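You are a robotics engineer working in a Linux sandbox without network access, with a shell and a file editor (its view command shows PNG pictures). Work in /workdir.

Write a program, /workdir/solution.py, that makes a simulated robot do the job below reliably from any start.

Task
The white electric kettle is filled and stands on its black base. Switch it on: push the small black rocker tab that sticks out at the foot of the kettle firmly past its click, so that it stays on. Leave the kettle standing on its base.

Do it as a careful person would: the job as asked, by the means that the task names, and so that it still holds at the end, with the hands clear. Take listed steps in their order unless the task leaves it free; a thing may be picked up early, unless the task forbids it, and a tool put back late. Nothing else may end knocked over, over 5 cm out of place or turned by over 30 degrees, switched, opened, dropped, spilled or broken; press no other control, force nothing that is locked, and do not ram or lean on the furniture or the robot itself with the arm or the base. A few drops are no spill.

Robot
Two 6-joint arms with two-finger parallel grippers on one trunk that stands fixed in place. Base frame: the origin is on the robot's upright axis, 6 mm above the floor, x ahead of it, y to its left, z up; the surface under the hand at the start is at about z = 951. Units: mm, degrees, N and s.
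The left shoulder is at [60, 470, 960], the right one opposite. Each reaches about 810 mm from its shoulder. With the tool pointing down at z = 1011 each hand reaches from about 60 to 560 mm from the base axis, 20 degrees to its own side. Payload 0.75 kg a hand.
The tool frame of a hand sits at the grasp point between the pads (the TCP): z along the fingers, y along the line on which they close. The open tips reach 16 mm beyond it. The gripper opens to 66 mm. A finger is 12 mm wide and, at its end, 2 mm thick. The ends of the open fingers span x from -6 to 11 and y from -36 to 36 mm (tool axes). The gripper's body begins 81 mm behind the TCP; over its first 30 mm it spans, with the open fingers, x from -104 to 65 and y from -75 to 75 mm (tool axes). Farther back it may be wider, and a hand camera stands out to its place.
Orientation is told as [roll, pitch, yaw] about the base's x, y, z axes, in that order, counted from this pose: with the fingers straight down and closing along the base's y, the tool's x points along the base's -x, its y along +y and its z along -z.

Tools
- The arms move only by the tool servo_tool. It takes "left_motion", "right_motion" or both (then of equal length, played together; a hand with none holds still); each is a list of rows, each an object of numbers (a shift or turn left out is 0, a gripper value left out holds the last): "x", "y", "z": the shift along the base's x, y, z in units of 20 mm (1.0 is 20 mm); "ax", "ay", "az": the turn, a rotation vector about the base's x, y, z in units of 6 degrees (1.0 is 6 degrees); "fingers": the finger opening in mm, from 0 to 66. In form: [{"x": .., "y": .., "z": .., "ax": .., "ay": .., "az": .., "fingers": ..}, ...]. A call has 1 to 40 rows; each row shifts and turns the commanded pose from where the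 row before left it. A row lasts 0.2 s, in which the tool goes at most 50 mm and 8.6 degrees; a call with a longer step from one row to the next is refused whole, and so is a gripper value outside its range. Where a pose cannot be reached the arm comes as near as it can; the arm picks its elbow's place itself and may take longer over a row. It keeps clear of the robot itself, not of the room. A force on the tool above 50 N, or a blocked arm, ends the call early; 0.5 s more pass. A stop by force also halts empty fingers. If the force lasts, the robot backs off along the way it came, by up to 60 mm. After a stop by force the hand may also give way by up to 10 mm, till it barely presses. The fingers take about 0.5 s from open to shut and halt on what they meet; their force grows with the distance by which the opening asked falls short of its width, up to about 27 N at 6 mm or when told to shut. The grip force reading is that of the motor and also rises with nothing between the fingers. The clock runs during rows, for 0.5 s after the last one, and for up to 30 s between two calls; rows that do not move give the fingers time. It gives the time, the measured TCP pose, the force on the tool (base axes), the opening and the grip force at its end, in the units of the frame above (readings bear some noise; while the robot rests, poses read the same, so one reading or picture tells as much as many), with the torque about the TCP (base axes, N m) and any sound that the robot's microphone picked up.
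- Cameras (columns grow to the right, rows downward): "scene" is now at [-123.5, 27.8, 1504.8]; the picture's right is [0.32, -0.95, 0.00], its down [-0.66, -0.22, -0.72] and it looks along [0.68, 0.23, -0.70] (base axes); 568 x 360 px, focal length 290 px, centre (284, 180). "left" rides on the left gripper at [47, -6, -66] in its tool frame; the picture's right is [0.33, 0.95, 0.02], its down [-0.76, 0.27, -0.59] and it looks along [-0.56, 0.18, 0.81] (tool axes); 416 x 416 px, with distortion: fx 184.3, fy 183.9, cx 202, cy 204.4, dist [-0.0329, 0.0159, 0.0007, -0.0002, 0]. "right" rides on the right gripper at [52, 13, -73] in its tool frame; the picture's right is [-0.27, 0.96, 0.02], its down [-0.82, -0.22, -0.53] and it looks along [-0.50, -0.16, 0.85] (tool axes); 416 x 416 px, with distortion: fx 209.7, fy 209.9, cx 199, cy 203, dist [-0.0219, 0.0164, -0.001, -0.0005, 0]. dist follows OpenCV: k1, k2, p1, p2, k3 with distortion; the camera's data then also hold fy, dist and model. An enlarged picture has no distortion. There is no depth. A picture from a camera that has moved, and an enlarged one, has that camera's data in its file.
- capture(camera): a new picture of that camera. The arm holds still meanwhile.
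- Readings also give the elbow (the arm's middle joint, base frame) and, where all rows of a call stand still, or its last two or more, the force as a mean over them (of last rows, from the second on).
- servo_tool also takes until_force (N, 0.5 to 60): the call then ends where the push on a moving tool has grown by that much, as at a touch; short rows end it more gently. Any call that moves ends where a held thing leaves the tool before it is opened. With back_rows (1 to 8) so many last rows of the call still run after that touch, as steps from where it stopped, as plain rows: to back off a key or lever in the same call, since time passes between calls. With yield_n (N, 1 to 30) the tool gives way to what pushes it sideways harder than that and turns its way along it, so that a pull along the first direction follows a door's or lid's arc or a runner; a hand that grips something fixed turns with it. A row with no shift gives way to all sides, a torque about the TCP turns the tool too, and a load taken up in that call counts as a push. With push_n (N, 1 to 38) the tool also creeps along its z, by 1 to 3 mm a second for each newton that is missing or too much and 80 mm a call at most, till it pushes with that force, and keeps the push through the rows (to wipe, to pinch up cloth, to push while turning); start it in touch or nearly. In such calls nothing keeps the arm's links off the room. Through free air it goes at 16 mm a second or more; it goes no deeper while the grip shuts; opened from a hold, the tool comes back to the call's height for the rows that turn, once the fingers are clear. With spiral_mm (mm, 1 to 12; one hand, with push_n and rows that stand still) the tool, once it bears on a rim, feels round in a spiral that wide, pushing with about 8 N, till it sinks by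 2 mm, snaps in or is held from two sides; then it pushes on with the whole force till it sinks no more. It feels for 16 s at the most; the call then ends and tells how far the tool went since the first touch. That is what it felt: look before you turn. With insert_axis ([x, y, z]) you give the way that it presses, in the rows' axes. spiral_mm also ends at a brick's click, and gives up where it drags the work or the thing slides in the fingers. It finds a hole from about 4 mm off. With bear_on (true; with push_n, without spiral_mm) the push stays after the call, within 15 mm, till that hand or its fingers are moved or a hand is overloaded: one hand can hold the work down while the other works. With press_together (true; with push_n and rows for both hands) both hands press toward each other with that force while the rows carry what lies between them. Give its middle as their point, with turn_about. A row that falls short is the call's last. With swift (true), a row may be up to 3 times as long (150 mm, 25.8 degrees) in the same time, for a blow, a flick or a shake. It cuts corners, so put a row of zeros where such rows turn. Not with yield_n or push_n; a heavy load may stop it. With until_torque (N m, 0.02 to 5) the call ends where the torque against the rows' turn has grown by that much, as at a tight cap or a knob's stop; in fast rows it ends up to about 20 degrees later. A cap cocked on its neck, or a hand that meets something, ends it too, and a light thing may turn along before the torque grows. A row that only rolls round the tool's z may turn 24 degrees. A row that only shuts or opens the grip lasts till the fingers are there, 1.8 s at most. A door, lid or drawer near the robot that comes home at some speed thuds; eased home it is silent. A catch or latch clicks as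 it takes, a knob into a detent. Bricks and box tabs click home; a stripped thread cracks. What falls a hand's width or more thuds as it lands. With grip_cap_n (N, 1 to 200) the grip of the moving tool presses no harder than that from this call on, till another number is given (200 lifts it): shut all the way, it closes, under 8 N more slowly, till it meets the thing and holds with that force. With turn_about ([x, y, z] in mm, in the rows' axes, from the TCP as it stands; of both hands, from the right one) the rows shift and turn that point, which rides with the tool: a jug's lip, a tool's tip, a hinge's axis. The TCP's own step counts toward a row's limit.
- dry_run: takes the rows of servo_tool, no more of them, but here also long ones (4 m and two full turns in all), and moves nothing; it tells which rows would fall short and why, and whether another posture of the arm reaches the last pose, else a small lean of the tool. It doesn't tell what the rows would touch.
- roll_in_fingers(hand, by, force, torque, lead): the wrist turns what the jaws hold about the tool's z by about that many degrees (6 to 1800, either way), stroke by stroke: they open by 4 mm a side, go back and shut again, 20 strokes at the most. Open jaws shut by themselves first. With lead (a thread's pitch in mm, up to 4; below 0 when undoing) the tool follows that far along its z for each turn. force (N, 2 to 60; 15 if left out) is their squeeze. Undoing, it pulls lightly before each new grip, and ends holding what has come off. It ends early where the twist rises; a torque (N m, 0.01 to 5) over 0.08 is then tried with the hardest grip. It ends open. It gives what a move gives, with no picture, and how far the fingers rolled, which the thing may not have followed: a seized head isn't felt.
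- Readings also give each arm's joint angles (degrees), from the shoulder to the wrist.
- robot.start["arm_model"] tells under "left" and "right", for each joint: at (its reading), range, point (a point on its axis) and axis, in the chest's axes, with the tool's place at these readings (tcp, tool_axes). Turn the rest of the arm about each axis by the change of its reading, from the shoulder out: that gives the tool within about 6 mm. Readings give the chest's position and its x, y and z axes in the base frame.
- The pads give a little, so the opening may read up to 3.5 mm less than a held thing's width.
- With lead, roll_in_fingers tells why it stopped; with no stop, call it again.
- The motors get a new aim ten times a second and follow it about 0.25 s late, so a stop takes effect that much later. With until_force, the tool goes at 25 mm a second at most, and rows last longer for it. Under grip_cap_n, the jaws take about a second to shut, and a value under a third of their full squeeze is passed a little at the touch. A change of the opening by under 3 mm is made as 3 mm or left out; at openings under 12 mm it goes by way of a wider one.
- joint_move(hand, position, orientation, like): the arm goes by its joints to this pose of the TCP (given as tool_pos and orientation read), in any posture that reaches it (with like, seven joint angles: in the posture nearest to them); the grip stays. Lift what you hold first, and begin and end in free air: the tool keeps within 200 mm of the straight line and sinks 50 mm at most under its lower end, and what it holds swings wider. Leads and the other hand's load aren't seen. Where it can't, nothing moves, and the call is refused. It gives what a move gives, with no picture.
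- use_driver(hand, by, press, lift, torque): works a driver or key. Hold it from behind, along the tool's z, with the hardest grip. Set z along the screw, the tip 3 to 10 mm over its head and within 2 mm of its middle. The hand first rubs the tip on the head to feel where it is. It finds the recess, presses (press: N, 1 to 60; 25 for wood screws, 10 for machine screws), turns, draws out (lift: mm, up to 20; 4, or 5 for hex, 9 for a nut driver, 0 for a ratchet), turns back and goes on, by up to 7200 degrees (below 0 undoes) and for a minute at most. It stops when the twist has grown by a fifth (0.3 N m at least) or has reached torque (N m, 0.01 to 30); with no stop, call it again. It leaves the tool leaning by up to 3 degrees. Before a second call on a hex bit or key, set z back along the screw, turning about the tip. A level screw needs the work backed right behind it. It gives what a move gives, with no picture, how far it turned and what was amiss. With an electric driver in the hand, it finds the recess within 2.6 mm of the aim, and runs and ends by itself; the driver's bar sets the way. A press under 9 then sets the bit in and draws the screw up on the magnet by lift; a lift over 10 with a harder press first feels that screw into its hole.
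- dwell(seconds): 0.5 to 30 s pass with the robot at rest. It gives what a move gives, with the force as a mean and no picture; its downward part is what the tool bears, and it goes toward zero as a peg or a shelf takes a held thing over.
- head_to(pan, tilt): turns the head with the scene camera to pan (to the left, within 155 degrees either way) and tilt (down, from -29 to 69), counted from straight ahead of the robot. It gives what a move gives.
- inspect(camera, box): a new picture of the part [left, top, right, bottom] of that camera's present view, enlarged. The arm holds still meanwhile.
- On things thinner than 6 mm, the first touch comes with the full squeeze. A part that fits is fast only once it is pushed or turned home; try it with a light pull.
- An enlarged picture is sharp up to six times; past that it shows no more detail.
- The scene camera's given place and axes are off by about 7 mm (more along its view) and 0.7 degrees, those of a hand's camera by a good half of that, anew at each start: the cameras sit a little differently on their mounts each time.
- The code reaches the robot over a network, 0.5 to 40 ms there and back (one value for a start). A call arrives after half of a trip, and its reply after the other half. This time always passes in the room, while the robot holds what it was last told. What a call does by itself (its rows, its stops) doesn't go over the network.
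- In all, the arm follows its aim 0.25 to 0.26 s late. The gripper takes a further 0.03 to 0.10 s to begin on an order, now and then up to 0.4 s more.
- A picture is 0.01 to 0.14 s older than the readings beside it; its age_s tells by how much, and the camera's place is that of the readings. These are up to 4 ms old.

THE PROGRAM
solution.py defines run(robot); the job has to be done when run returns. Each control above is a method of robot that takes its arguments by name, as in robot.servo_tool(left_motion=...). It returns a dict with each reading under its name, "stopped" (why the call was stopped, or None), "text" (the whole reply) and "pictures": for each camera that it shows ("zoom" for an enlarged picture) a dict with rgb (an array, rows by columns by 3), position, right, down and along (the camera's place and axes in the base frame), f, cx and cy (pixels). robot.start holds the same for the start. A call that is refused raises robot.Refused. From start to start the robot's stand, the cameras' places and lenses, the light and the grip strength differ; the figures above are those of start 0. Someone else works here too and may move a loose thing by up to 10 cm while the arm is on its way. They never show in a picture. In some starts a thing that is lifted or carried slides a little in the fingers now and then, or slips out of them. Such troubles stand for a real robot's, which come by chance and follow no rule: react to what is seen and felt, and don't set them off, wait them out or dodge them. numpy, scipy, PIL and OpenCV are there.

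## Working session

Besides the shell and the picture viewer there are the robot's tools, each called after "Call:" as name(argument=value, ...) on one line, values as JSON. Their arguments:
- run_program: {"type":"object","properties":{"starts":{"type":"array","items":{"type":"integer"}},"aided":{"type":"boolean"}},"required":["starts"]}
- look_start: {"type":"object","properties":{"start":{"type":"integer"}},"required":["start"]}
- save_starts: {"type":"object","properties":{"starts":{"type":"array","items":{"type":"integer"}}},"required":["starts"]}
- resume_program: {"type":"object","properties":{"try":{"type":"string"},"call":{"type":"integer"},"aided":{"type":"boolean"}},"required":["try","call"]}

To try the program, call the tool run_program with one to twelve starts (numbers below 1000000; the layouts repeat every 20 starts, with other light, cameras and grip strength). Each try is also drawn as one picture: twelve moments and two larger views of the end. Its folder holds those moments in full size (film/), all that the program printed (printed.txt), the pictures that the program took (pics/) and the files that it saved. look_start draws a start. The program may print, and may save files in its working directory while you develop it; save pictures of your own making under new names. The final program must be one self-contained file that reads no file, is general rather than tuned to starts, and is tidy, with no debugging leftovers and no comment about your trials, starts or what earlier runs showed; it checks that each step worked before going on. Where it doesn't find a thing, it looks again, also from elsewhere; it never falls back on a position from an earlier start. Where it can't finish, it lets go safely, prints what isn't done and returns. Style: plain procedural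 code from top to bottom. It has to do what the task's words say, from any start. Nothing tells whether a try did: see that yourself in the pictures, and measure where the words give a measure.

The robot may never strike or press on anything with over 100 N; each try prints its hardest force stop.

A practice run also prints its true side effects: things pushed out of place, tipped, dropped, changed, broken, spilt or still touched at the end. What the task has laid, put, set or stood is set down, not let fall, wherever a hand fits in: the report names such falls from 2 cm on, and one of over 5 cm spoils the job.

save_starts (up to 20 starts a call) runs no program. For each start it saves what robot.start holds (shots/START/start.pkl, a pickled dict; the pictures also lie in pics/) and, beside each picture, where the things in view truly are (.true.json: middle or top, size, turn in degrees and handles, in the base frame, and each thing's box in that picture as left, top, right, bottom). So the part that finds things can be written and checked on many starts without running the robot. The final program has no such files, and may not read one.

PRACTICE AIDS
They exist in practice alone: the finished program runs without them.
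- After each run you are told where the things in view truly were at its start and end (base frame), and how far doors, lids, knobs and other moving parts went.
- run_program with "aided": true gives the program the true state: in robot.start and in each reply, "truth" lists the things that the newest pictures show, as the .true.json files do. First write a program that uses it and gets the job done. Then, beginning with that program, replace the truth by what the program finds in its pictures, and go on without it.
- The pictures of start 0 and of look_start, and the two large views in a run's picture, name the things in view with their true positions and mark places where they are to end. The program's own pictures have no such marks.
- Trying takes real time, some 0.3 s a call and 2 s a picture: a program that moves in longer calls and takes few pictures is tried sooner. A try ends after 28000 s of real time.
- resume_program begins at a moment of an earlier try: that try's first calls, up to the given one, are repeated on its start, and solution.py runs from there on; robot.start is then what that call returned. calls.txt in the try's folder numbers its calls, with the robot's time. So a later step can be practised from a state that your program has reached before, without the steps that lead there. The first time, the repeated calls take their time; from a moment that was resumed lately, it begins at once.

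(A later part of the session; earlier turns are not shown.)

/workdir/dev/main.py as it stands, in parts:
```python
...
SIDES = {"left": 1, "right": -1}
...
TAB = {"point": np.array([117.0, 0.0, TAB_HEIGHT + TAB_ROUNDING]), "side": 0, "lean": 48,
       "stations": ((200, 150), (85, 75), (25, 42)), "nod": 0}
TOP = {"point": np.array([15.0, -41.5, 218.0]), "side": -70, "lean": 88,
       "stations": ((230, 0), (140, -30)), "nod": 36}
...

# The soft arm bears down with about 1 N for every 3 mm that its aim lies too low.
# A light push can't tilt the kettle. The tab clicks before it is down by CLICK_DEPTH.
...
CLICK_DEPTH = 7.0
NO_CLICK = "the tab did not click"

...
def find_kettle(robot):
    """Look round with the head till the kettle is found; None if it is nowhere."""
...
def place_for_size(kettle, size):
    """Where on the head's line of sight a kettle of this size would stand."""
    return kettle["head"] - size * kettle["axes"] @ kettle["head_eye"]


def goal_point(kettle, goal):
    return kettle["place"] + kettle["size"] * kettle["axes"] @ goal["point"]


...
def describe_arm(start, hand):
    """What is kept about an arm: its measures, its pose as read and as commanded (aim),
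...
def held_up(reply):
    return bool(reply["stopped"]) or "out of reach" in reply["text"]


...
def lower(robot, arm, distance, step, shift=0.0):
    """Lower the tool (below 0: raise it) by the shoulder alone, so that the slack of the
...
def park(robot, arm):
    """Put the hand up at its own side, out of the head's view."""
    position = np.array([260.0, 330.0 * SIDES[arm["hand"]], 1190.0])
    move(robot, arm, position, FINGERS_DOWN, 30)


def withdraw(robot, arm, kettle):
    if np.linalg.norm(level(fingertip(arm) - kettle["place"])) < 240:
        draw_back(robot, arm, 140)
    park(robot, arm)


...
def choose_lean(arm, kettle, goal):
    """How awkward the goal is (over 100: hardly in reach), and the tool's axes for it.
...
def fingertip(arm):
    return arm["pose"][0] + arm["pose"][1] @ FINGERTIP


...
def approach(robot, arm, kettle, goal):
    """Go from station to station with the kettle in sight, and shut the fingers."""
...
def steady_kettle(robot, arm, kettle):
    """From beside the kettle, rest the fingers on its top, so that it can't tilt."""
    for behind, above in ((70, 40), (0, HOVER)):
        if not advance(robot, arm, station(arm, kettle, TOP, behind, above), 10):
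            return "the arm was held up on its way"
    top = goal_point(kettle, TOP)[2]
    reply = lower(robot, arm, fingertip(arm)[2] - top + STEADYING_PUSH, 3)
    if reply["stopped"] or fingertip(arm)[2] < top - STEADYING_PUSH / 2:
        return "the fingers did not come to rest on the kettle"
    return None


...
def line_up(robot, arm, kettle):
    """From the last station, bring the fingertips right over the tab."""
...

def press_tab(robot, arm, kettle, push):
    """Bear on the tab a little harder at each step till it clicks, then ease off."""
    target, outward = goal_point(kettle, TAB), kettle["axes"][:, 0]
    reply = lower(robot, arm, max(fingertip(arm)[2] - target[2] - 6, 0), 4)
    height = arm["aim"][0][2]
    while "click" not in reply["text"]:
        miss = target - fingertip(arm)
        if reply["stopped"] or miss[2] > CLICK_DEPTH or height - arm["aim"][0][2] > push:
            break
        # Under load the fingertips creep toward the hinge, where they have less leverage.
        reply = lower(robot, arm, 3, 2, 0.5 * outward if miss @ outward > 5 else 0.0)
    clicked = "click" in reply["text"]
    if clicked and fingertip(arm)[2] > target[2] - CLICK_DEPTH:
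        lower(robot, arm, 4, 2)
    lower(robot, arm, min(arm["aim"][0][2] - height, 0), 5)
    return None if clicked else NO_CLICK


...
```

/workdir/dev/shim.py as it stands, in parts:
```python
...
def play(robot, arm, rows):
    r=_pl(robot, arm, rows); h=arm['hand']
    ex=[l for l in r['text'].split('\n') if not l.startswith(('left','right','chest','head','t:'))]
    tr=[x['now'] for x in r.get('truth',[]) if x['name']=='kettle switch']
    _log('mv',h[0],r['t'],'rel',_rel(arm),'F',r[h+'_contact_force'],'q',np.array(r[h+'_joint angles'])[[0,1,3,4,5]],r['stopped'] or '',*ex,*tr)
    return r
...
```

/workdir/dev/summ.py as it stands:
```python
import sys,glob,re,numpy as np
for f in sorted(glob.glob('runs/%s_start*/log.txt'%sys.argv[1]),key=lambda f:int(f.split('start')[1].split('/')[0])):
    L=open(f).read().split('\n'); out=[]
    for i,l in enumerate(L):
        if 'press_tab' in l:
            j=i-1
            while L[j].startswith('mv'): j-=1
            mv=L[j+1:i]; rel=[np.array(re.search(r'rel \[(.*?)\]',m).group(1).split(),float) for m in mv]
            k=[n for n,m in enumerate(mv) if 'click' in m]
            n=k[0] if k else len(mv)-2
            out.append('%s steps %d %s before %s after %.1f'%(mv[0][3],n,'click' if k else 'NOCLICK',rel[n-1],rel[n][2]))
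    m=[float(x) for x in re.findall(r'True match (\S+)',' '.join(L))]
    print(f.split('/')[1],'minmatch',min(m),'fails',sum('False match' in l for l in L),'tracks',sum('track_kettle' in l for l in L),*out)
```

```bash
cd /workdir; python3 - <<'EOF'
s=open('dev/main.py').read()
def rep(a,b,n=1):
    global s
    assert s.count(a)==n,(a,s.count(a))
    s=s.replace(a,b)
rep(s[s.index("def press_tab("):],
'''def press_tab(robot, arm, kettle, press):
    """Bear on the tab a little harder at each step till it clicks, then ease off."""
    target, outward = goal_point(kettle, TAB), kettle["axes"][:, 0]
    reply = lower(robot, arm, max(fingertip(arm)[2] - target[2] - 6, 0), 4)
    height = arm["aim"][0][2]
    while "click" not in reply["text"]:
        miss = target - fingertip(arm)
        if held_up(reply) or miss[2] > CLICK_DEPTH or height - arm["aim"][0][2] > press["push"]:
            break
        reply = lower(robot, arm, 3, 2, press["pull"] * outward if miss @ outward > 5 else 0.0)
    clicked = "click" in reply["text"]
    if clicked and fingertip(arm)[2] > target[2] - CLICK_DEPTH:
        lower(robot, arm, 4, 2)
    lower(robot, arm, min(arm["aim"][0][2] - height, 0), 5)
    return None if clicked else NO_CLICK


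def switch_on(robot, arm, kettle, press):
    """One go at the tab, which ends with the hand put away."""
    amiss = (approach(robot, arm, kettle, TAB) or line_up(robot, arm, kettle)
             or press_tab(robot, arm, kettle, press))
    withdraw(robot, arm, kettle)
    return amiss


def switch_on_steadied(robot, left, right, kettle):
    """A firm go by the right hand, while the left one steadies the side with no handle."""
    amiss = (approach(robot, left, kettle, TOP) or steady_kettle(robot, left, kettle)
             or switch_on(robot, right, kettle, STEADIED_PRESS))
    withdraw(robot, left, kettle)
    return amiss


def run(robot):
    arms = [describe_arm(robot.start, hand) for hand in SIDES]
    for arm in arms:
        if abs(arm["pose"][0][1]) < 300:
            park(robot, arm)

    size, press, steadied_goes = 1.0, LIGHT_PRESS, 0
    kettle = find_kettle(robot)
    for _ in range(6):
        if kettle is None or kettle["lit"]:
            break
        kettle.update(size=size, place=place_for_size(kettle, size))
        try:
            if press is FIRM_PRESS and steadied_goes < 2:
                steadied_goes += 1
                amiss = switch_on_steadied(robot, *arms, kettle)
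            else:
                arm = min(arms, key=lambda candidate: choose_lean(candidate, kettle, TAB)[0])
                amiss = switch_on(robot, arm, kettle, press)
        except robot.Refused as refusal:
            amiss = f"a move was refused ({refusal})"
            for arm in reversed(arms):
                withdraw(robot, arm, kettle)
        if amiss:
            print(f"Looking again, since {amiss}.")
        if amiss == NO_CLICK:
            press = FIRM_PRESS
        size = kettle["size"]
        kettle = find_kettle(robot)

    if kettle is None:
        print("Not done: the kettle is not seen standing on its base.")
    elif kettle["lit"]:
        print("The kettle is on: its lamp is lit and it stands on its base.")
    else:
        print("Not done: the kettle's lamp is not lit.")
''')
rep(s[s.index("# The soft arm bears down"):s.index("NO_CLICK =")],
'''# The soft arm bears down with about 1 N for every 3 mm that its aim lies too low (push).
# A light press can't tilt the kettle. Under a firm one the fingertips creep toward the
# tab's hinge; on a steadied kettle they are drawn out again by a pull at each step.
LIGHT_PRESS = {"push": 45.0, "pull": 0.0}
FIRM_PRESS = {"push": 120.0, "pull": 0.0}
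STEADIED_PRESS = {"push": 110.0, "pull": 0.5}
STEADYING_PUSH = 30.0

# The tab clicks before it is down this far; fingers that sink deeper tilt the kettle.
CLICK_DEPTH = 7.0
''')
rep('''    if reply["stopped"] or fingertip(arm)[2] < top''','''    if held_up(reply) or fingertip(arm)[2] < top''')
open('dev/main.py','w').write(s)
s=open('dev/shim.py').read()
rep("if not l.startswith(('left','right','chest','head','t:'))]","if not l.startswith(('left_','right_','left joints','right joints','chest','head','t:'))]")
open('dev/shim.py','w').write(s)
EOF
cat > dev/build.sh <<'EOF'
#!/bin/bash
cd /workdir; cat dev/main.py dev/shim.py > solution.py
if [ "$1" = steady ]; then sed -i 's/size, press, steadied_goes = 1.0, LIGHT_PRESS, 0/size, press, steadied_goes = 1.0, FIRM_PRESS, 0/; s/    for _ in range(6):/    for _ in range(1):/' solution.py; fi
python3 -m pyflakes solution.py 2>/dev/null; python3 -c "import solution"; diff <(cat dev/main.py dev/shim.py) solution.py
EOF
chmod +x dev/build.sh; dev/build.sh steady
```

```text
709c709
<     size, press, steadied_goes = 1.0, LIGHT_PRESS, 0
---
>     size, press, steadied_goes = 1.0, FIRM_PRESS, 0
711c711
<     for _ in range(6):
---
>     for _ in range(1):
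```

Call:
run_program(starts=[4,5,13,15,18,14])

```text
start 4: the program ran to its end; ended at 64 s after 41 calls; force stops 0; side effects: none; picture: runs/018_start4/film.png
truly, at the start (base frame, mm): kettle switch middle [533.0, -132.0, 880.0], turned to 0.0 degrees (shut 0.0, open 14.0); tea towel middle [388.0, -149.0, 847.0], its own corners [[270.0, -293.0, 846.0], [275.0, -292.0, 847.0], [274.0, -286.0, 849.0], [275.0, -282.0, 851.0]], 26% lying open; food waste caddy lid middle [654.0, -392.0, 1020.0], turned to -0.0 degrees (shut 0.0, open 108.0); kettle lid middle [626.0, -92.0, 1043.0], turned to -0.0 degrees (shut 0.0, open 82.0); food waste caddy middle [655.0, -392.0, 929.0], turned -80.0 degrees; kettle middle [623.0, -117.0, 950.0], turned -95.0 degrees; dish brush middle [276.0, -603.0, 863.0], turned -95.0 degrees; food waste caddy handle middle [734.0, -378.0, 982.0], turned to -94.0 degrees (shut -94.0, open 94.0); kettle base middle [626.0, -88.0, 856.0], turned -95.0 degrees
truly, at the end (base frame, mm): kettle switch middle [534.0, -131.0, 871.0], turned to 14.0 degrees (shut 0.0, open 14.0); tea towel middle [388.0, -149.0, 847.0], its own corners [[270.0, -293.0, 846.0], [275.0, -292.0, 847.0], [274.0, -286.0, 849.0], [275.0, -282.0, 851.0]], 26% lying open; food waste caddy lid middle [654.0, -392.0, 1020.0], turned to -0.0 degrees (shut 0.0, open 108.0); dish brush middle [276.0, -603.0, 863.0], turned -95.0 degrees
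truly, parts that move: kettle switch turns from 0 (shut) to 14 (open) degrees: 0 at the start, 0 to 14 on the way, 14 at the end; food waste caddy lid turns from 0 (shut) to 108 (open) degrees: -0 at the start, -0 to -0 on the way, -0 at the end; kettle lid turns from 0 (shut) to 82 (open) degrees: -0 at the start, -0 to -0 on the way, -0 at the end; food waste caddy handle turns from -94 (shut) to 94 (open) degrees: -94 at the start, -94 to -94 on the way, -94 at the end; wall cupboard light button slides from 0 (shut) to 2 (open) mm: -0 at the start, -0 to -0 on the way, -0 at the end
The kettle is on: its lamp is lit and it stands on its base.

start 5: the program ran to its end; ended at 68 s after 44 calls; force stops 0; side effects: none; picture: runs/018_start5/film.png
truly, at the start (base frame, mm): kettle switch middle [549.0, -96.0, 904.0], turned to 0.0 degrees (shut 0.0, open 14.0); tea towel middle [400.0, -109.0, 871.0], its own corners [[275.0, -254.0, 869.0], [279.0, -253.0, 871.0], [279.0, -246.0, 872.0], [280.0, -242.0, 874.0]], 26% lying open; kettle lid middle [646.0, -57.0, 1071.0], turned to -0.0 degrees (shut 0.0, open 82.0); food waste caddy lid middle [645.0, -335.0, 1066.0], turned to -0.0 degrees (shut 0.0, open 108.0); kettle middle [642.0, -83.0, 976.0], turned -97.0 degrees; food waste caddy middle [646.0, -335.0, 963.0], turned -90.0 degrees; kettle base middle [645.0, -54.0, 879.0], turned -97.0 degrees
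truly, at the end (base frame, mm): kettle switch middle [550.0, -96.0, 895.0], turned to 14.0 degrees (shut 0.0, open 14.0); food waste caddy lid middle [645.0, -335.0, 1066.0], turned to -0.0 degrees (shut 0.0, open 108.0); tea towel middle [400.0, -109.0, 871.0], its own corners [[275.0, -254.0, 869.0], [279.0, -253.0, 871.0], [279.0, -246.0, 872.0], [280.0, -242.0, 874.0]], 26% lying open; dish brush middle [286.0, -596.0, 888.0], turned -112.0 degrees; food waste caddy middle [646.0, -335.0, 963.0], turned -90.0 degrees
truly, parts that move: kettle switch turns from 0 (shut) to 14 (open) degrees: 0 at the start, 0 to 14 on the way, 14 at the end; kettle lid turns from 0 (shut) to 82 (open) degrees: -0 at the start, -0 to -0 on the way, -0 at the end; food waste caddy lid turns from 0 (shut) to 108 (open) degrees: -0 at the start, -0 to -0 on the way, -0 at the end; wall cupboard light button slides from 0 (shut) to 2 (open) mm: -0 at the start, -0 to -0 on the way, -0 at the end; food waste caddy handle turns from -94 (shut) to 94 (open) degrees: -94 at the start, -94 to -94 on the way, -94 at the end
The kettle is on: its lamp is lit and it stands on its base.

start 13: the program ran to its end; ended at 81 s after 54 calls; force stops 0; side effects: none; picture: runs/018_start13/film.png
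truly, at the start (base frame, mm): kettle switch middle [506.0, -79.0, 900.0], turned to 0.0 degrees (shut 0.0, open 14.0); tea towel middle [359.0, -110.0, 867.0], its own corners [[251.0, -267.0, 865.0], [256.0, -265.0, 867.0], [254.0, -259.0, 868.0], [255.0, -254.0, 870.0]], 26% lying open; kettle lid middle [597.0, -30.0, 1067.0], turned to -0.0 degrees (shut 0.0, open 82.0); food waste caddy lid middle [626.0, -307.0, 1037.0], turned to -0.0 degrees (shut 0.0, open 108.0); kettle middle [597.0, -57.0, 972.0], turned -90.0 degrees; food waste caddy middle [626.0, -307.0, 947.0], turned -61.0 degrees; kettle base middle [597.0, -27.0, 875.0], turned -90.0 degrees; food waste caddy handle middle [704.0, -264.0, 1000.0], turned to -94.0 degrees (shut -94.0, open 94.0)
truly, at the end (base frame, mm): kettle switch middle [508.0, -80.0, 891.0], turned to 14.0 degrees (shut 0.0, open 14.0); food waste caddy lid middle [626.0, -307.0, 1037.0], turned to -0.0 degrees (shut 0.0, open 108.0); tea towel middle [359.0, -110.0, 867.0], its own corners [[251.0, -267.0, 865.0], [256.0, -265.0, 867.0], [254.0, -259.0, 868.0], [255.0, -254.0, 870.0]], 26% lying open; dish brush middle [267.0, -589.0, 884.0], turned -89.0 degrees; food waste caddy middle [626.0, -307.0, 947.0], turned -61.0 degrees
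truly, parts that move: kettle switch turns from 0 (shut) to 14 (open) degrees: 0 at the start, 0 to 14 on the way, 14 at the end; kettle lid turns from 0 (shut) to 82 (open) degrees: -0 at the start, -0 to -0 on the way, -0 at the end; food waste caddy lid turns from 0 (shut) to 108 (open) degrees: -0 at the start, -0 to -0 on the way, -0 at the end; food waste caddy handle turns from -94 (shut) to 94 (open) degrees: -94 at the start, -94 to -94 on the way, -94 at the end; wall cupboard light button slides from 0 (shut) to 2 (open) mm: -0 at the start, -0 to -0 on the way, -0 at the end
The kettle is on: its lamp is lit and it stands on its base.

start 15: the program ran to its end; ended at 22 s after 17 calls; force stops 0; side effects: none; picture: runs/018_start15/film.png
truly, at the start (base frame, mm): kettle switch middle [597.0, -44.0, 1010.0], turned to 0.0 degrees (shut 0.0, open 14.0); dish brush middle [283.0, -580.0, 989.0], turned -100.0 degrees; food waste caddy lid middle [698.0, -313.0, 1171.0], turned to -0.0 degrees (shut 0.0, open 108.0); food waste caddy middle [699.0, -314.0, 1066.0], turned -145.0 degrees
truly, at the end (base frame, mm): kettle switch middle [597.0, -44.0, 1010.0], turned to 0.0 degrees (shut 0.0, open 14.0); dish brush middle [283.0, -580.0, 989.0], turned -100.0 degrees; food waste caddy lid middle [698.0, -313.0, 1171.0], turned to -0.0 degrees (shut 0.0, open 108.0); food waste caddy middle [699.0, -314.0, 1066.0], turned -145.0 degrees
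truly, parts that move: kettle switch turns from 0 (shut) to 14 (open) degrees: 0 at the start, 0 to 0 on the way, 0 at the end; food waste caddy lid turns from 0 (shut) to 108 (open) degrees: -0 at the start, -0 to -0 on the way, -0 at the end; kettle lid turns from 0 (shut) to 82 (open) degrees: -0 at the start, -0 to -0 on the way, -0 at the end; wall cupboard light button slides from 0 (shut) to 2 (open) mm: -0 at the start, -0 to -0 on the way, -0 at the end
Looking again, since the hand's camera lost sight of the kettle.
Not done: the kettle's lamp is not lit.

start 18: the program ran to its end; ended at 68 s after 44 calls; force stops 0; side effects: none; picture: runs/018_start18/film.png
truly, at the start (base frame, mm): kettle switch middle [553.0, 34.0, 879.0], turned to 0.0 degrees (shut 0.0, open 14.0); tea towel middle [414.0, -11.0, 846.0], its own corners [[326.0, -175.0, 844.0], [330.0, -173.0, 846.0], [329.0, -167.0, 847.0], [328.0, -163.0, 849.0]], 26% lying open; kettle lid middle [636.0, 92.0, 1041.0], turned to -0.0 degrees (shut 0.0, open 82.0); kettle middle [639.0, 66.0, 948.0], turned -84.0 degrees; food waste caddy lid middle [680.0, -193.0, 1036.0], turned to -0.0 degrees (shut 0.0, open 108.0)
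truly, at the end (base frame, mm): kettle switch middle [554.0, 36.0, 870.0], turned to 14.0 degrees (shut 0.0, open 14.0); dish brush middle [392.0, -524.0, 862.0], turned -83.0 degrees
truly, parts that move: kettle switch turns from 0 (shut) to 14 (open) degrees: 0 at the start, 0 to 14 on the way, 14 at the end; kettle lid turns from 0 (shut) to 82 (open) degrees: -0 at the start, -0 to -0 on the way, -0 at the end; food waste caddy lid turns from 0 (shut) to 108 (open) degrees: -0 at the start, -0 to -0 on the way, -0 at the end; wall cupboard light button slides from 0 (shut) to 2 (open) mm: -0 at the start, -0 to -0 on the way, -0 at the end; food waste caddy handle turns from -94 (shut) to 94 (open) degrees: -94 at the start, -94 to -94 on the way, -94 at the end
The kettle is on: its lamp is lit and it stands on its base.

start 14: the program ran to its end; ended at 86 s after 58 calls; force stops 0; side effects: none; picture: runs/018_start14/film.png
truly, at the start (base frame, mm): kettle switch middle [495.0, 65.0, 907.0], turned to 0.0 degrees (shut 0.0, open 14.0); tea towel middle [351.0, 17.0, 874.0], its own corners [[261.0, -154.0, 872.0], [266.0, -152.0, 874.0], [264.0, -146.0, 875.0], [263.0, -141.0, 877.0]], 26% lying open; kettle lid middle [581.0, 125.0, 1077.0], turned to -0.0 degrees (shut 0.0, open 82.0); kettle middle [584.0, 99.0, 980.0], turned -83.0 degrees; food waste caddy lid middle [631.0, -175.0, 1066.0], turned to -0.0 degrees (shut 0.0, open 108.0); kettle base middle [580.0, 129.0, 882.0], turned -83.0 degrees; food waste caddy middle [631.0, -174.0, 965.0], turned -40.0 degrees; food waste caddy handle middle [686.0, -109.0, 1024.0], turned to -94.0 degrees (shut -94.0, open 94.0)
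truly, at the end (base frame, mm): kettle switch middle [497.0, 68.0, 898.0], turned to 14.0 degrees (shut 0.0, open 14.0); dish brush middle [344.0, -506.0, 890.0], turned -93.0 degrees; kettle lid middle [584.0, 125.0, 1077.0], turned to -0.0 degrees (shut 0.0, open 82.0); food waste caddy lid middle [631.0, -175.0, 1066.0], turned to -0.0 degrees (shut 0.0, open 108.0)
truly, parts that move: kettle switch turns from 0 (shut) to 14 (open) degrees: 0 at the start, 0 to 14 on the way, 14 at the end; kettle lid turns from 0 (shut) to 82 (open) degrees: -0 at the start, -0 to -0 on the way, -0 at the end; food waste caddy lid turns from 0 (shut) to 108 (open) degrees: -0 at the start, -0 to -0 on the way, -0 at the end; food waste caddy handle turns from -94 (shut) to 94 (open) degrees: -94 at the start, -94 to -94 on the way, -94 at the end; wall cupboard light button slides from 0 (shut) to 2 (open) mm: -0 at the start, -0 to -0 on the way, -0 at the end
The kettle is on: its lamp is lit and it stands on its base.
```

```bash
cd /workdir; cat runs/018_start15/log.txt | cut -c1-230; for n in 4 5 13 18 14; do echo == $n; grep -v "^mv r" runs/018_start$n/log.txt | awk '/steady_kettle/{print; skip=1; next} /press_tab/{skip=0} !skip' | cut -c1-200; done; python3 dev/summ.py 018
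```

```text
   fit 0 kettle_outline True match 0.96 tab 0.88 lit False
   fit 1 fingers_outline True match 0.95
mv l 7.1 rel [  78.3 -220.3   -4.8] F [-11.5, 6.7, -9.8] q [27.2 -5.5 77.2 19.8 56.6] 
   fit 2 kettle_outline True match 0.88 tab 0.97 lit False
  measure_kettle True size 1.091 pp [ 676.7   35.1 1205.3] d [ 62.5   8.2 -26.8] rel [ 139.1 -236.9   22. ] skew [-0.2 -0.6 -0.5]
mv l 10.9 rel [  58.5 -126.2  -33.2] F [-16.3, 11.0, -9.4] q [29.7 16.8 61.9 16.7 43.5] 
   fit 3 kettle_outline True match 0.73 tab 0.00 lit False
   fit 4 kettle_outline True match 0.74 tab 0.00 lit False
  track_kettle False size 1.091 pp [ 676.7   35.1 1205.3] d [0. 0. 0.] rel [  58.5 -126.2  -33.2] skew [-0.2 -0.6 -0.5]
 approach the hand's camera lost sight of the kettle cost 100 side -65 lean 61
mv l 13.1 rel [  65.  -134.6    1.9] F [0.2, -0.1, -9.8] q [29.9 14.  61.4 16.2 43.1] 
mv l 15.4 rel [ 125.7 -261.1   90.2] F [12.0, -7.9, 11.2] q [23.9 -9.  73.3 20.4 54. ] 
mv l 19.3 rel [ 275.8 -431.4  -32.7] F [9.7, -7.8, 8.6] q [ 35.8 -15.4  81.1  -0.9 114.7] 
   fit 5 kettle_outline True match 0.96 tab 0.88 lit False
== 4
mv l 2.9 rel  F [9.1, -9.1, 10.3] q [ 34.4 -15.6  79.8   0.6 115.6] 
   fit 0 kettle_outline True match 0.98 tab 0.91 lit False
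   fit 1 fingers_outline True match 0.92
mv l 10.0 rel [  63.2 -227.3    0.9] F [-12.7, 7.5, 0.3] q [31.7 11.6 98.5 46.2 22.8] 
   fit 2 kettle_outline True match 0.88 tab 0.88 lit False
  measure_kettle True size 0.915 pp [ 596.5  -58.7 1047.9] d [-65.1  -4.8  40.6] rel [   2.2 -203.8  -39.6] skew [-0.1 -3.2  1.3]
mv l 12.5 rel [  29.  -137.5  -30.8] F [-14.0, 12.6, -3.7] q [38.9 19.8 83.6 26.  26.2] 
   fit 3 kettle_outline True match 0.79 tab 0.66 lit False
  track_kettle True size 0.915 pp [ 593.7  -61.  1052.1] d [-2.7 -2.3  4.3] rel [  25.6 -138.4  -35. ] skew [-1.1 -3.6  0.7]
mv l 14.1 rel [  25.7 -138.2  -35.1] F [-13.0, 8.4, -2.6] q [38.9 19.9 83.5 26.1 26.3] 
 approach None cost 2 side -79 lean 90
mv l 16.9 rel [ 12.1 -67.3  37.6] F [-13.4, 12.5, 1.6] q [ 39.1  27.5  81.3 137.6  23.4] 
mv l 19.2 rel [ 0.6  1.5 18.8] F [-13.5, 17.0, 2.0] q [ 41.1  43.   57.8 126.2  16.8] 
mv l 23.3 rel [ 0.3  6.6 -8.2] F [-15.2, 16.4, 8.9] q [ 41.3  45.4  57.5 127.   17. ] 
  steady_kettle None size 0.915 pp [ 593.7  -61.  1052.1] d [0. 0. 0.] rel [ 0.3  6.6 -8.2] skew [-1.1 -3.6  0.7]
  press_tab None size 0.923 pp [ 528.  -136.7  881.3] d [0. 0. 0.] rel [-0.9 -0.8 -6.8] skew [ 3.8  1.3 -2.8]
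mv l 53.6 rel [-90.3 -37.5 190.8] F [13.7, -12.9, -6.5] q [ 41.3  43.2  57.6 127.1  16.9] 
mv l 56.0 rel [ -63.9 -172.4  276.9] F [12.7, -13.6, 0.1] q [ 37.2  11.8  92.8 129.3  22.7] 
mv l 61.0 rel [  48.9 -540.1  296.7] F [-2.0, 0.1, -10.4] q [ 34.  -15.8  80.4   0.7 115.8] 
   fit 9 kettle_outline True match 0.92 tab 0.50 lit True
== 5
mv l 2.5 rel  F [7.9, -7.9, 8.5] q [ 34.6 -15.6  80.1   0.3 115.4] 
   fit 0 kettle_outline True match 0.98 tab 0.91 lit False
   fit 1 fingers_outline True match 1.00
mv l 11.5 rel [  82.6 -220.     1.4] F [-9.4, 4.2, 0.7] q [30.5  5.9 96.2 29.5 29.1] 
   fit 2 kettle_outline True match 0.85 tab 0.78 lit False
  measure_kettle True size 0.937 pp [ 613.   -29.4 1069.1] d [-53.9 -12.3  16.8] rel [  28.3 -209.5  -15.4] skew [ 3.6  0.  -2.5]
mv l 14.0 rel [  31.8 -137.1  -31.9] F [-15.0, 9.1, -6.1] q [34.9 20.1 76.7 22.8 38.2] 
   fit 3 kettle_outline True match 0.80 tab 0.78 lit False
  track_kettle True size 0.937 pp [ 614.3  -27.6 1069.6] d [1.3 1.8 0.5] rel [  33.6 -135.9  -32.3] skew [ 3.9 -0.1 -2.1]
mv l 15.6 rel [  33.6 -136.5  -32.8] F [-10.2, 8.6, -2.5] q [34.9 20.2 76.5 22.2 38.4] 
 approach None cost 1 side -77 lean 85
mv l 18.1 rel [ 13.8 -66.3  37. ] F [-12.9, 10.1, 1.2] q [ 34.6  25.2  78.2 110.1  20.9] 
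mv l 20.3 rel [ 1.2  0.2 18.8] F [-14.1, 12.2, 2.7] q [37.  40.3 55.9 91.6 17.7] 
mv l 24.4 rel [-3.1  4.9  2.1] F [-3.5, 5.4, 12.8] q [36.9 42.5 54.6 91.4 17.7] 
  steady_kettle None size 0.937 pp [ 614.3  -27.6 1069.6] d [0. 0. 0.] rel [-3.1  4.9  2.1] skew [ 3.9 -0.1 -2.1]
  press_tab None size 0.948 pp [ 546.7 -101.6  905.7] d [0. 0. 0.] rel [-1.6  1.7 -8.2] skew [ 1.5  1.1 -2. ]
mv l 57.6 rel [-90.1 -40.3 189.5] F [2.5, -0.6, -6.5] q [37.1 40.1 55.2 89.6 17.5] 
mv l 60.0 rel [ -59.9 -175.5  279.8] F [13.8, -11.0, 0.7] q [31.6  9.5 87.7 97.2 22.8] 
mv l 64.9 rel [  94.4 -509.9  269.6] F [5.8, -4.6, 2.2] q [ 34.8 -15.7  80.8   0.3 114.8] 
   fit 9 kettle_outline True match 0.92 tab 0.50 lit True
== 13
mv l 2.5 rel  F [9.7, -7.2, 10.3] q [ 34.3 -15.5  80.    0.5 115.7] 
   fit 0 kettle_outline True match 0.98 tab 0.91 lit False
   fit 1 fingers_outline True match 1.00
mv l 11.8 rel [  39.8 -229.9    8.9] F [1.2, -1.3, 6.9] q [ 30.1  -5.4 107.6  33.4  32. ] 
   fit 2 kettle_outline True match 0.83 tab 0.84 lit False
  measure_kettle True size 0.963 pp [ 570.7    0.7 1078.2] d [-20.6   3.1  24.8] rel [  23.5 -217.   -16. ] skew [-3.7  0.6  1.7]
mv l 14.8 rel [  57.1 -129.4  -38.4] F [-9.1, 12.4, -4.2] q [ 46.9   7.1  97.3 -19.   23.9] 
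   fit 3 kettle_outline True match 0.93 tab 0.94 lit False
  track_kettle True size 0.963 pp [ 568.9    4.3 1074.9] d [-1.8  3.6 -3.3] rel [  57.3 -125.4  -35.1] skew [-3.2  1.6  1.2]
mv l 16.4 rel [  57.3 -125.4  -35.5] F [-6.6, 8.5, -1.2] q [ 47.    7.2  97.2 -19.3  24.1] 
 approach None cost 1 side -63 lean 90
mv l 19.1 rel [ 32.5 -60.9  37. ] F [-10.8, 10.6, -1.3] q [  48.2   14.3   97.3 -145.    24. ] 
mv l 21.4 rel [ 1.8  1.4 18.5] F [-14.1, 12.0, -0.9] q [  46.    27.7   80.2 -145.9   20.2] 
mv l 25.5 rel [-1.5  7.1 -0.7] F [-17.6, 16.3, 10.3] q [  46.    30.    79.4 -146.4   20.6] 
  steady_kettle None size 0.963 pp [ 568.9    4.3 1074.9] d [0. 0. 0.] rel [-1.5  7.1 -0.7] skew [-3.2  1.6  1.2]
  press_tab None size 0.959 pp [498.5 -75.  902.5] d [0. 0. 0.] rel [ 0.7 -1.5 -7.7] skew [-0.7 -1.4  3.3]
mv l 71.4 rel [-101.8  -33.6  199.6] F [2.0, -1.4, -7.8] q [  45.8   27.3   79.4 -145.    19.6] 
mv l 73.7 rel [ -36.5 -156.3  290. ] F [12.2, -11.7, 2.2] q [  50.9   -1.7  104.1 -129.2   20.8] 
mv l 78.4 rel [  14.9 -476.5  277.2] F [-8.2, 5.0, -13.9] q [ 34.2 -16.8  80.9   0.8 115.5] 
   fit 9 kettle_outline True match 0.93 tab 0.50 lit True
== 18
mv l 2.3 rel  F [10.0, -8.4, 10.1] q [ 34.6 -15.5  80.7   0.3 114.9] 
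   fit 0 kettle_outline True match 0.98 tab 0.91 lit False
   fit 1 fingers_outline True match 0.97
mv l 11.7 rel [  61.4 -223.2    6.9] F [1.6, -1.3, 7.4] q [ 16.5  -4.6 115.6  45.9  26.6] 
   fit 2 kettle_outline True match 0.86 tab 0.59 lit False
  measure_kettle True size 0.918 pp [ 599.6  122.5 1047.2] d [-70.6  -7.1  36.9] rel [   0.3 -187.2  -30. ] skew [-1.3 -0.9  2.2]
mv l 13.8 rel [  30.1 -141.8  -36.8] F [-12.3, 6.5, -1.3] q [ 23.7   0.1 111.9  44.1  22.5] 
   fit 3 kettle_outline True match 0.82 tab 0.69 lit False
  track_kettle True size 0.918 pp [ 599.   119.5 1048.4] d [-0.6 -3.1  1.2] rel [  27.8 -144.   -38. ] skew [-1.2 -0.7  2.7]
mv l 15.5 rel [  28.  -143.8  -37.8] F [-11.5, 4.5, -0.9] q [ 23.8   0.1 111.9  44.1  22.5] 
 approach None cost 2 side -78 lean 90
mv l 18.2 rel [ 11.3 -66.2  36.6] F [-12.8, 7.4, 1.6] q [ 25.7   9.1 110.4 147.8  32.1] 
mv l 20.3 rel [ 0.3  0.2 21.1] F [-14.6, 9.3, -0.1] q [ 28.4  21.3  95.6 150.2  29.1] 
mv l 24.6 rel [-2.6  5.8 -8.5] F [-20.2, 13.3, 8.3] q [ 28.5  24.3  95.4 151.5  29.6] 
  steady_kettle None size 0.918 pp [ 599.   119.5 1048.4] d [0. 0. 0.] rel [-2.6  5.8 -8.5] skew [-1.2 -0.7  2.7]
  press_tab None size 0.899 pp [538.6  42.3 886.9] d [0. 0. 0.] rel [  1.4   0.1 -11.4] skew [-1.5 -3.4  2. ]
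mv l 58.4 rel [-94.7 -24.6 184.2] F [3.7, -1.5, -8.1] q [ 28.5  21.4  95.1 150.3  28.6] 
mv l 60.7 rel [ -65.1 -158.2  273.4] F [14.0, -7.7, -1.4] q [ 22.5  -7.8 116.9 132.5  27.7] 
mv l 65.5 rel [  61.6 -403.2  291.8] F [-8.8, 5.1, -13.8] q [ 34.6 -16.6  80.9   0.4 115.4] 
   fit 9 kettle_outline True match 0.91 tab 0.47 lit True
== 14
mv l 1.9 rel  F [7.5, -7.2, 9.1] q [ 35.3 -15.8  80.9   0.2 114.7] 
   fit 0 kettle_outline True match 0.98 tab 0.91 lit False
   fit 1 fingers_outline True match 1.00
mv l 11.9 rel [  61.2 -223.5    6.3] F [1.2, -0.7, 6.7] q [ 15.6 -26.2 125.3  33.5  35.8] 
   fit 2 kettle_outline True match 0.89 tab 0.78 lit False
  measure_kettle True size 0.954 pp [ 545.1  151.7 1078. ] d [-34.4 -11.4  14.7] rel [  26.8 -212.1   -8.5] skew [ 0.5  0.6 -0.5]
mv l 14.4 rel [  22.2 -143.1  -38.3] F [-11.8, 6.2, -3.4] q [ 20.8 -11.5 117.5  37.8  31.6] 
   fit 3 kettle_outline True match 0.86 tab 0.75 lit False
  track_kettle True size 0.954 pp [ 544.2  152.  1078.9] d [-0.9  0.2  0.8] rel [  21.7 -142.3  -39.1] skew [ 0.5  0.3 -0.6]
mv l 16.1 rel [  21.2 -141.2  -38.3] F [-10.7, 3.7, -4.9] q [ 20.9 -11.5 117.5  37.9  31.1] 
 approach None cost 2 side -81 lean 87
mv l 18.8 rel [ 11.1 -66.9  40.7] F [-7.7, 5.0, -0.6] q [ 23.   -4.9 119.4 132.6  29.8] 
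mv l 21.1 rel [ 0.5 -0.5 18. ] F [-12.1, 9.2, -2.2] q [ 26.7   8.  108.  140.1  28.6] 
mv l 25.2 rel [-2.   6.7  6.7] F [-21.5, 15.5, 13.5] q [ 26.8  10.2 107.1 140.6  29.4] 
  steady_kettle None size 0.954 pp [ 544.2  152.  1078.9] d [0. 0. 0.] rel [-2.   6.7  6.7] skew [ 0.5  0.3 -0.6]
  press_tab None size 0.948 pp [488.3  65.7 911.7] d [0. 0. 0.] rel [  1.3   0.8 -11.5] skew [-1.3 -0.7 -0.2]
mv l 76.0 rel [-93.5 -39.5 209.6] F [1.9, -1.9, -5.9] q [ 26.8   6.  107.4 139.7  28.4] 
mv l 78.3 rel [ -70.3 -178.4  297.3] F [11.0, -5.3, 3.6] q [ 16.6 -22.9 121.5 107.3  29.6] 
mv l 83.0 rel [  32.5 -355.3  264.5] F [-7.6, 5.0, -14.0] q [ 34.8 -17.1  81.9   0.2 114.6] 
   fit 9 kettle_outline True match 0.86 tab 0.50 lit True
018_start4 minmatch 0.79 fails 0 tracks 4 r steps 4 click before [-1.3 -1.2 -0.5] after -4.3
018_start5 minmatch 0.8 fails 0 tracks 4 r steps 6 click before [-1.3 -0.3 -3.9] after -5.9
018_start13 minmatch 0.83 fails 0 tracks 4 r steps 17 click before [-5.6 -3.   0.5] after -7.3
018_start14 minmatch 0.79 fails 0 tracks 4 r steps 21 click before [-6.1 -1.1 -0.9] after -10.5
018_start15 minmatch 0.73 fails 0 tracks 1
018_start18 minmatch 0.82 fails 0 tracks 4 r steps 7 click before [ 0.2 -1.  -6.9] after -11.9
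```

View /workdir/runs/018_start14/film.png

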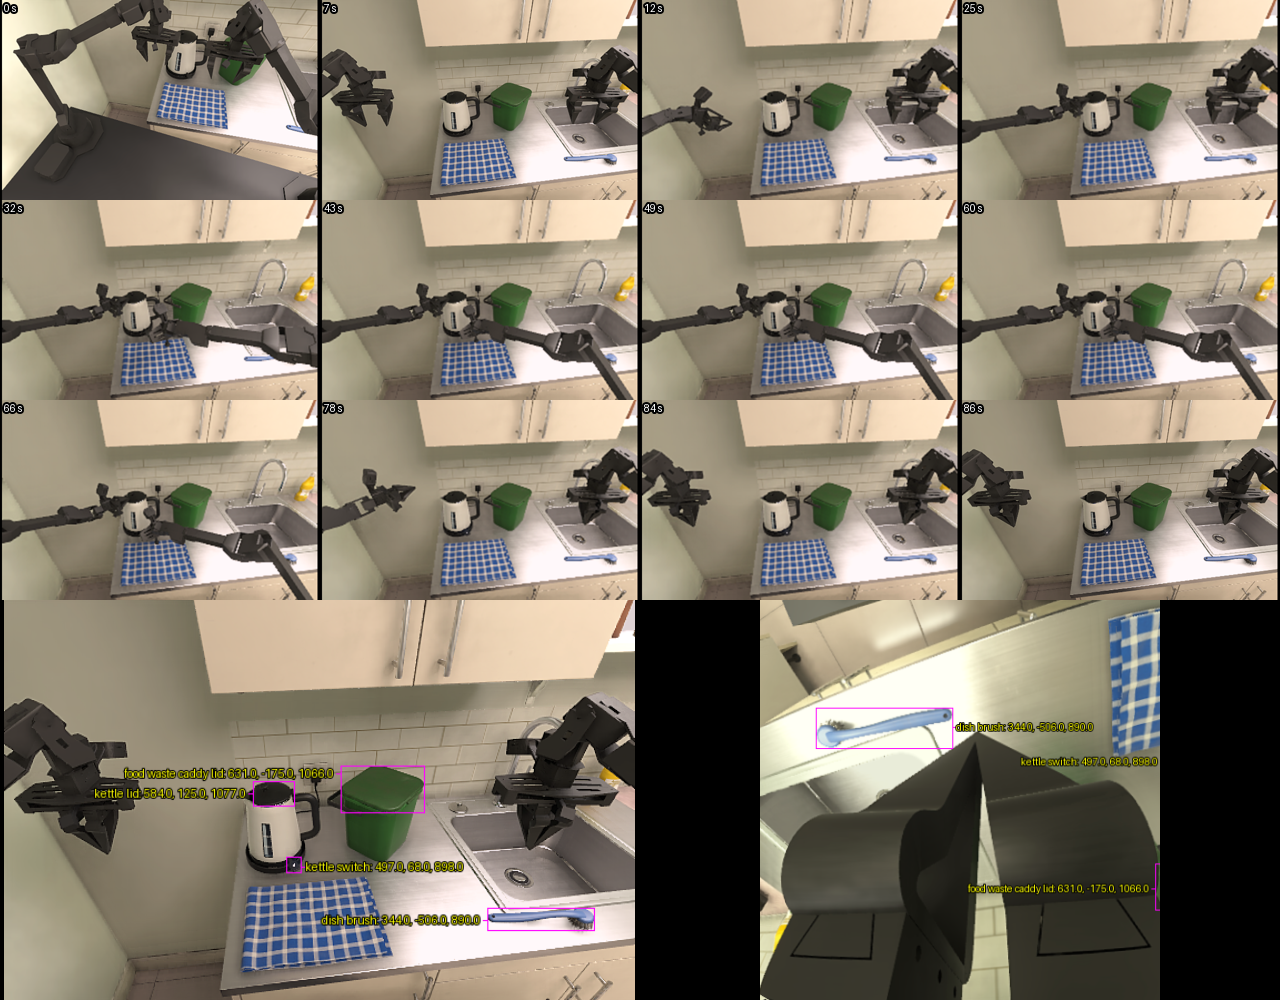

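```bash
cd /workdir; awk '/steady_kettle/{p=1} p' runs/018_start18/log.txt | cut -c1-200; for f in runs/0{06,09,12,13,16,18}_start*/log.txt; do n=${f#*start}; n=${n%/*}; echo $((n%20)) $f $(grep "press_tab" $f | tail -1| sed 's/.*size/size/; s/ d .*rel/ rel/'); done | sort -n
```

```text
  steady_kettle None size 0.918 pp [ 599.   119.5 1048.4] d [0. 0. 0.] rel [-2.6  5.8 -8.5] skew [-1.2 -0.7  2.7]
   fit 4 fingers_outline True match 1.00
mv r 27.9 rel [203.    1.6 156.4] F [0.2, -0.4, 5.5] q [ 55.2   0.  103.2 -24.8  32.8] 
   fit 5 kettle_outline True match 0.96 tab 0.91 lit False
  measure_kettle True size 0.899 pp [534.2  42.7 892. ] d [-11.9   9.4   8.1] rel [198.9  16.2 148.3] skew [-1.3 -3.6  1.9]
mv r 31.4 rel [86.6 -2.6 67.7] F [-9.7, -13.8, -0.9] q [ 53.2  24.5  85.2 -30.2  25.2] 
   fit 6 kettle_outline True match 0.97 tab 0.97 lit False
  track_kettle True size 0.899 pp [535.2  44.2 887.7] d [ 0.9  1.5 -4.3] rel [88.2 -2.  72. ] skew [-1.3 -3.4  2.3]
mv r 33.4 rel [25.1 -0.5 40.7] F [-6.5, -6.9, 3.3] q [ 51.1  38.4  67.6 -24.   27.6] 
   fit 7 kettle_outline True match 0.91 tab 1.00 lit False
  track_kettle True size 0.899 pp [538.   43.3 887.6] d [ 2.8 -0.9 -0. ] rel [26.9 -2.9 40.8] skew [-1.5 -3.4  2.1]
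mv r 35.1 rel [26.3 -3.  41.3] F [-4.0, -3.8, 2.7] q [ 51.   38.4  67.6 -23.9  27.4] 
 approach None cost 0 side -1 lean 50
mv r 37.0 rel [-1.5 -1.8 18.5] F [-15.9, -17.8, -0.4] q [ 50.1  46.   58.1 -20.9  28.9] 
   fit 8 kettle_outline True match 0.88 tab 1.00 lit False
  track_kettle True size 0.899 pp [538.6  42.3 886.9] d [ 0.6 -1.  -0.7] rel [-1.5 -3.  19.2] skew [-1.5 -3.4  2. ]
mv r 38.6 rel [-0.6 -1.9  7.2] F [-10.8, -15.5, 2.8] q [ 50.1  47.   57.8 -21.1  29.3] 
mv r 39.8 rel [-1.  -1.6  5.8] F [-10.7, -12.4, 1.2] q [ 50.1  47.2  57.8 -21.3  29.2] 
mv r 40.9 rel [-0.8 -1.4  3.9] F [-1.7, -2.5, 3.8] q [ 50.1  47.4  57.8 -21.4  29.2] 
mv r 42.0 rel [-0.3 -1.4 -0.4] F [-8.2, -9.8, 3.1] q [ 50.1  47.6  58.  -21.6  29. ] 
mv r 43.1 rel [-0.3 -1.4 -0.6] F [-8.0, -9.5, 4.4] q [ 50.1  47.7  58.  -21.6  29. ] 
mv r 44.3 rel [-0.3 -1.1 -1.1] F [-8.3, -9.9, 5.0] q [ 50.1  47.7  58.  -21.2  28.9] 
mv r 45.4 rel [ 0.2 -1.  -6.9] F [-6.6, -8.1, 2.3] q [ 50.   48.2  58.  -21.2  28.9] 
mv r 46.5 rel [  1.1  -0.7 -11.9] F [-2.2, -2.7, 4.1] q [ 50.   48.6  58.  -21.3  29. ]  heard: click
mv r 48.2 rel [  1.4   0.1 -11.4] F [-2.4, -3.4, -4.4] q [ 50.1  48.5  57.8 -21.4  29.4] 
  press_tab None size 0.899 pp [538.6  42.3 886.9] d [0. 0. 0.] rel [  1.4   0.1 -11.4] skew [-1.5 -3.4  2. ]
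mv r 50.2 rel [-2.5 -2.4 31.1] F [5.5, 7.8, -5.0] q [ 50.1  45.1  57.7 -20.8  29.4] 
mv r 52.5 rel [130.8  -2.2 118.2] F [11.3, 13.2, -1.3] q [ 54.5  13.9  93.8 -32.6  25.8] 
mv r 56.0 rel [448.5 132.  285.4] F [0.7, 1.8, -7.4] q [ 34.4 -15.5  81.3   0.3 115.1] 
mv l 58.4 rel [-94.7 -24.6 184.2] F [3.7, -1.5, -8.1] q [ 28.5  21.4  95.1 150.3  28.6] 
mv l 60.7 rel [ -65.1 -158.2  273.4] F [14.0, -7.7, -1.4] q [ 22.5  -7.8 116.9 132.5  27.7] 
mv l 65.5 rel [  61.6 -403.2  291.8] F [-8.8, 5.1, -13.8] q [ 34.6 -16.6  80.9   0.4 115.4] 
   fit 9 kettle_outline True match 0.91 tab 0.47 lit Truebash: *: arithmetic syntax error: operand expected (error token is "*")
```

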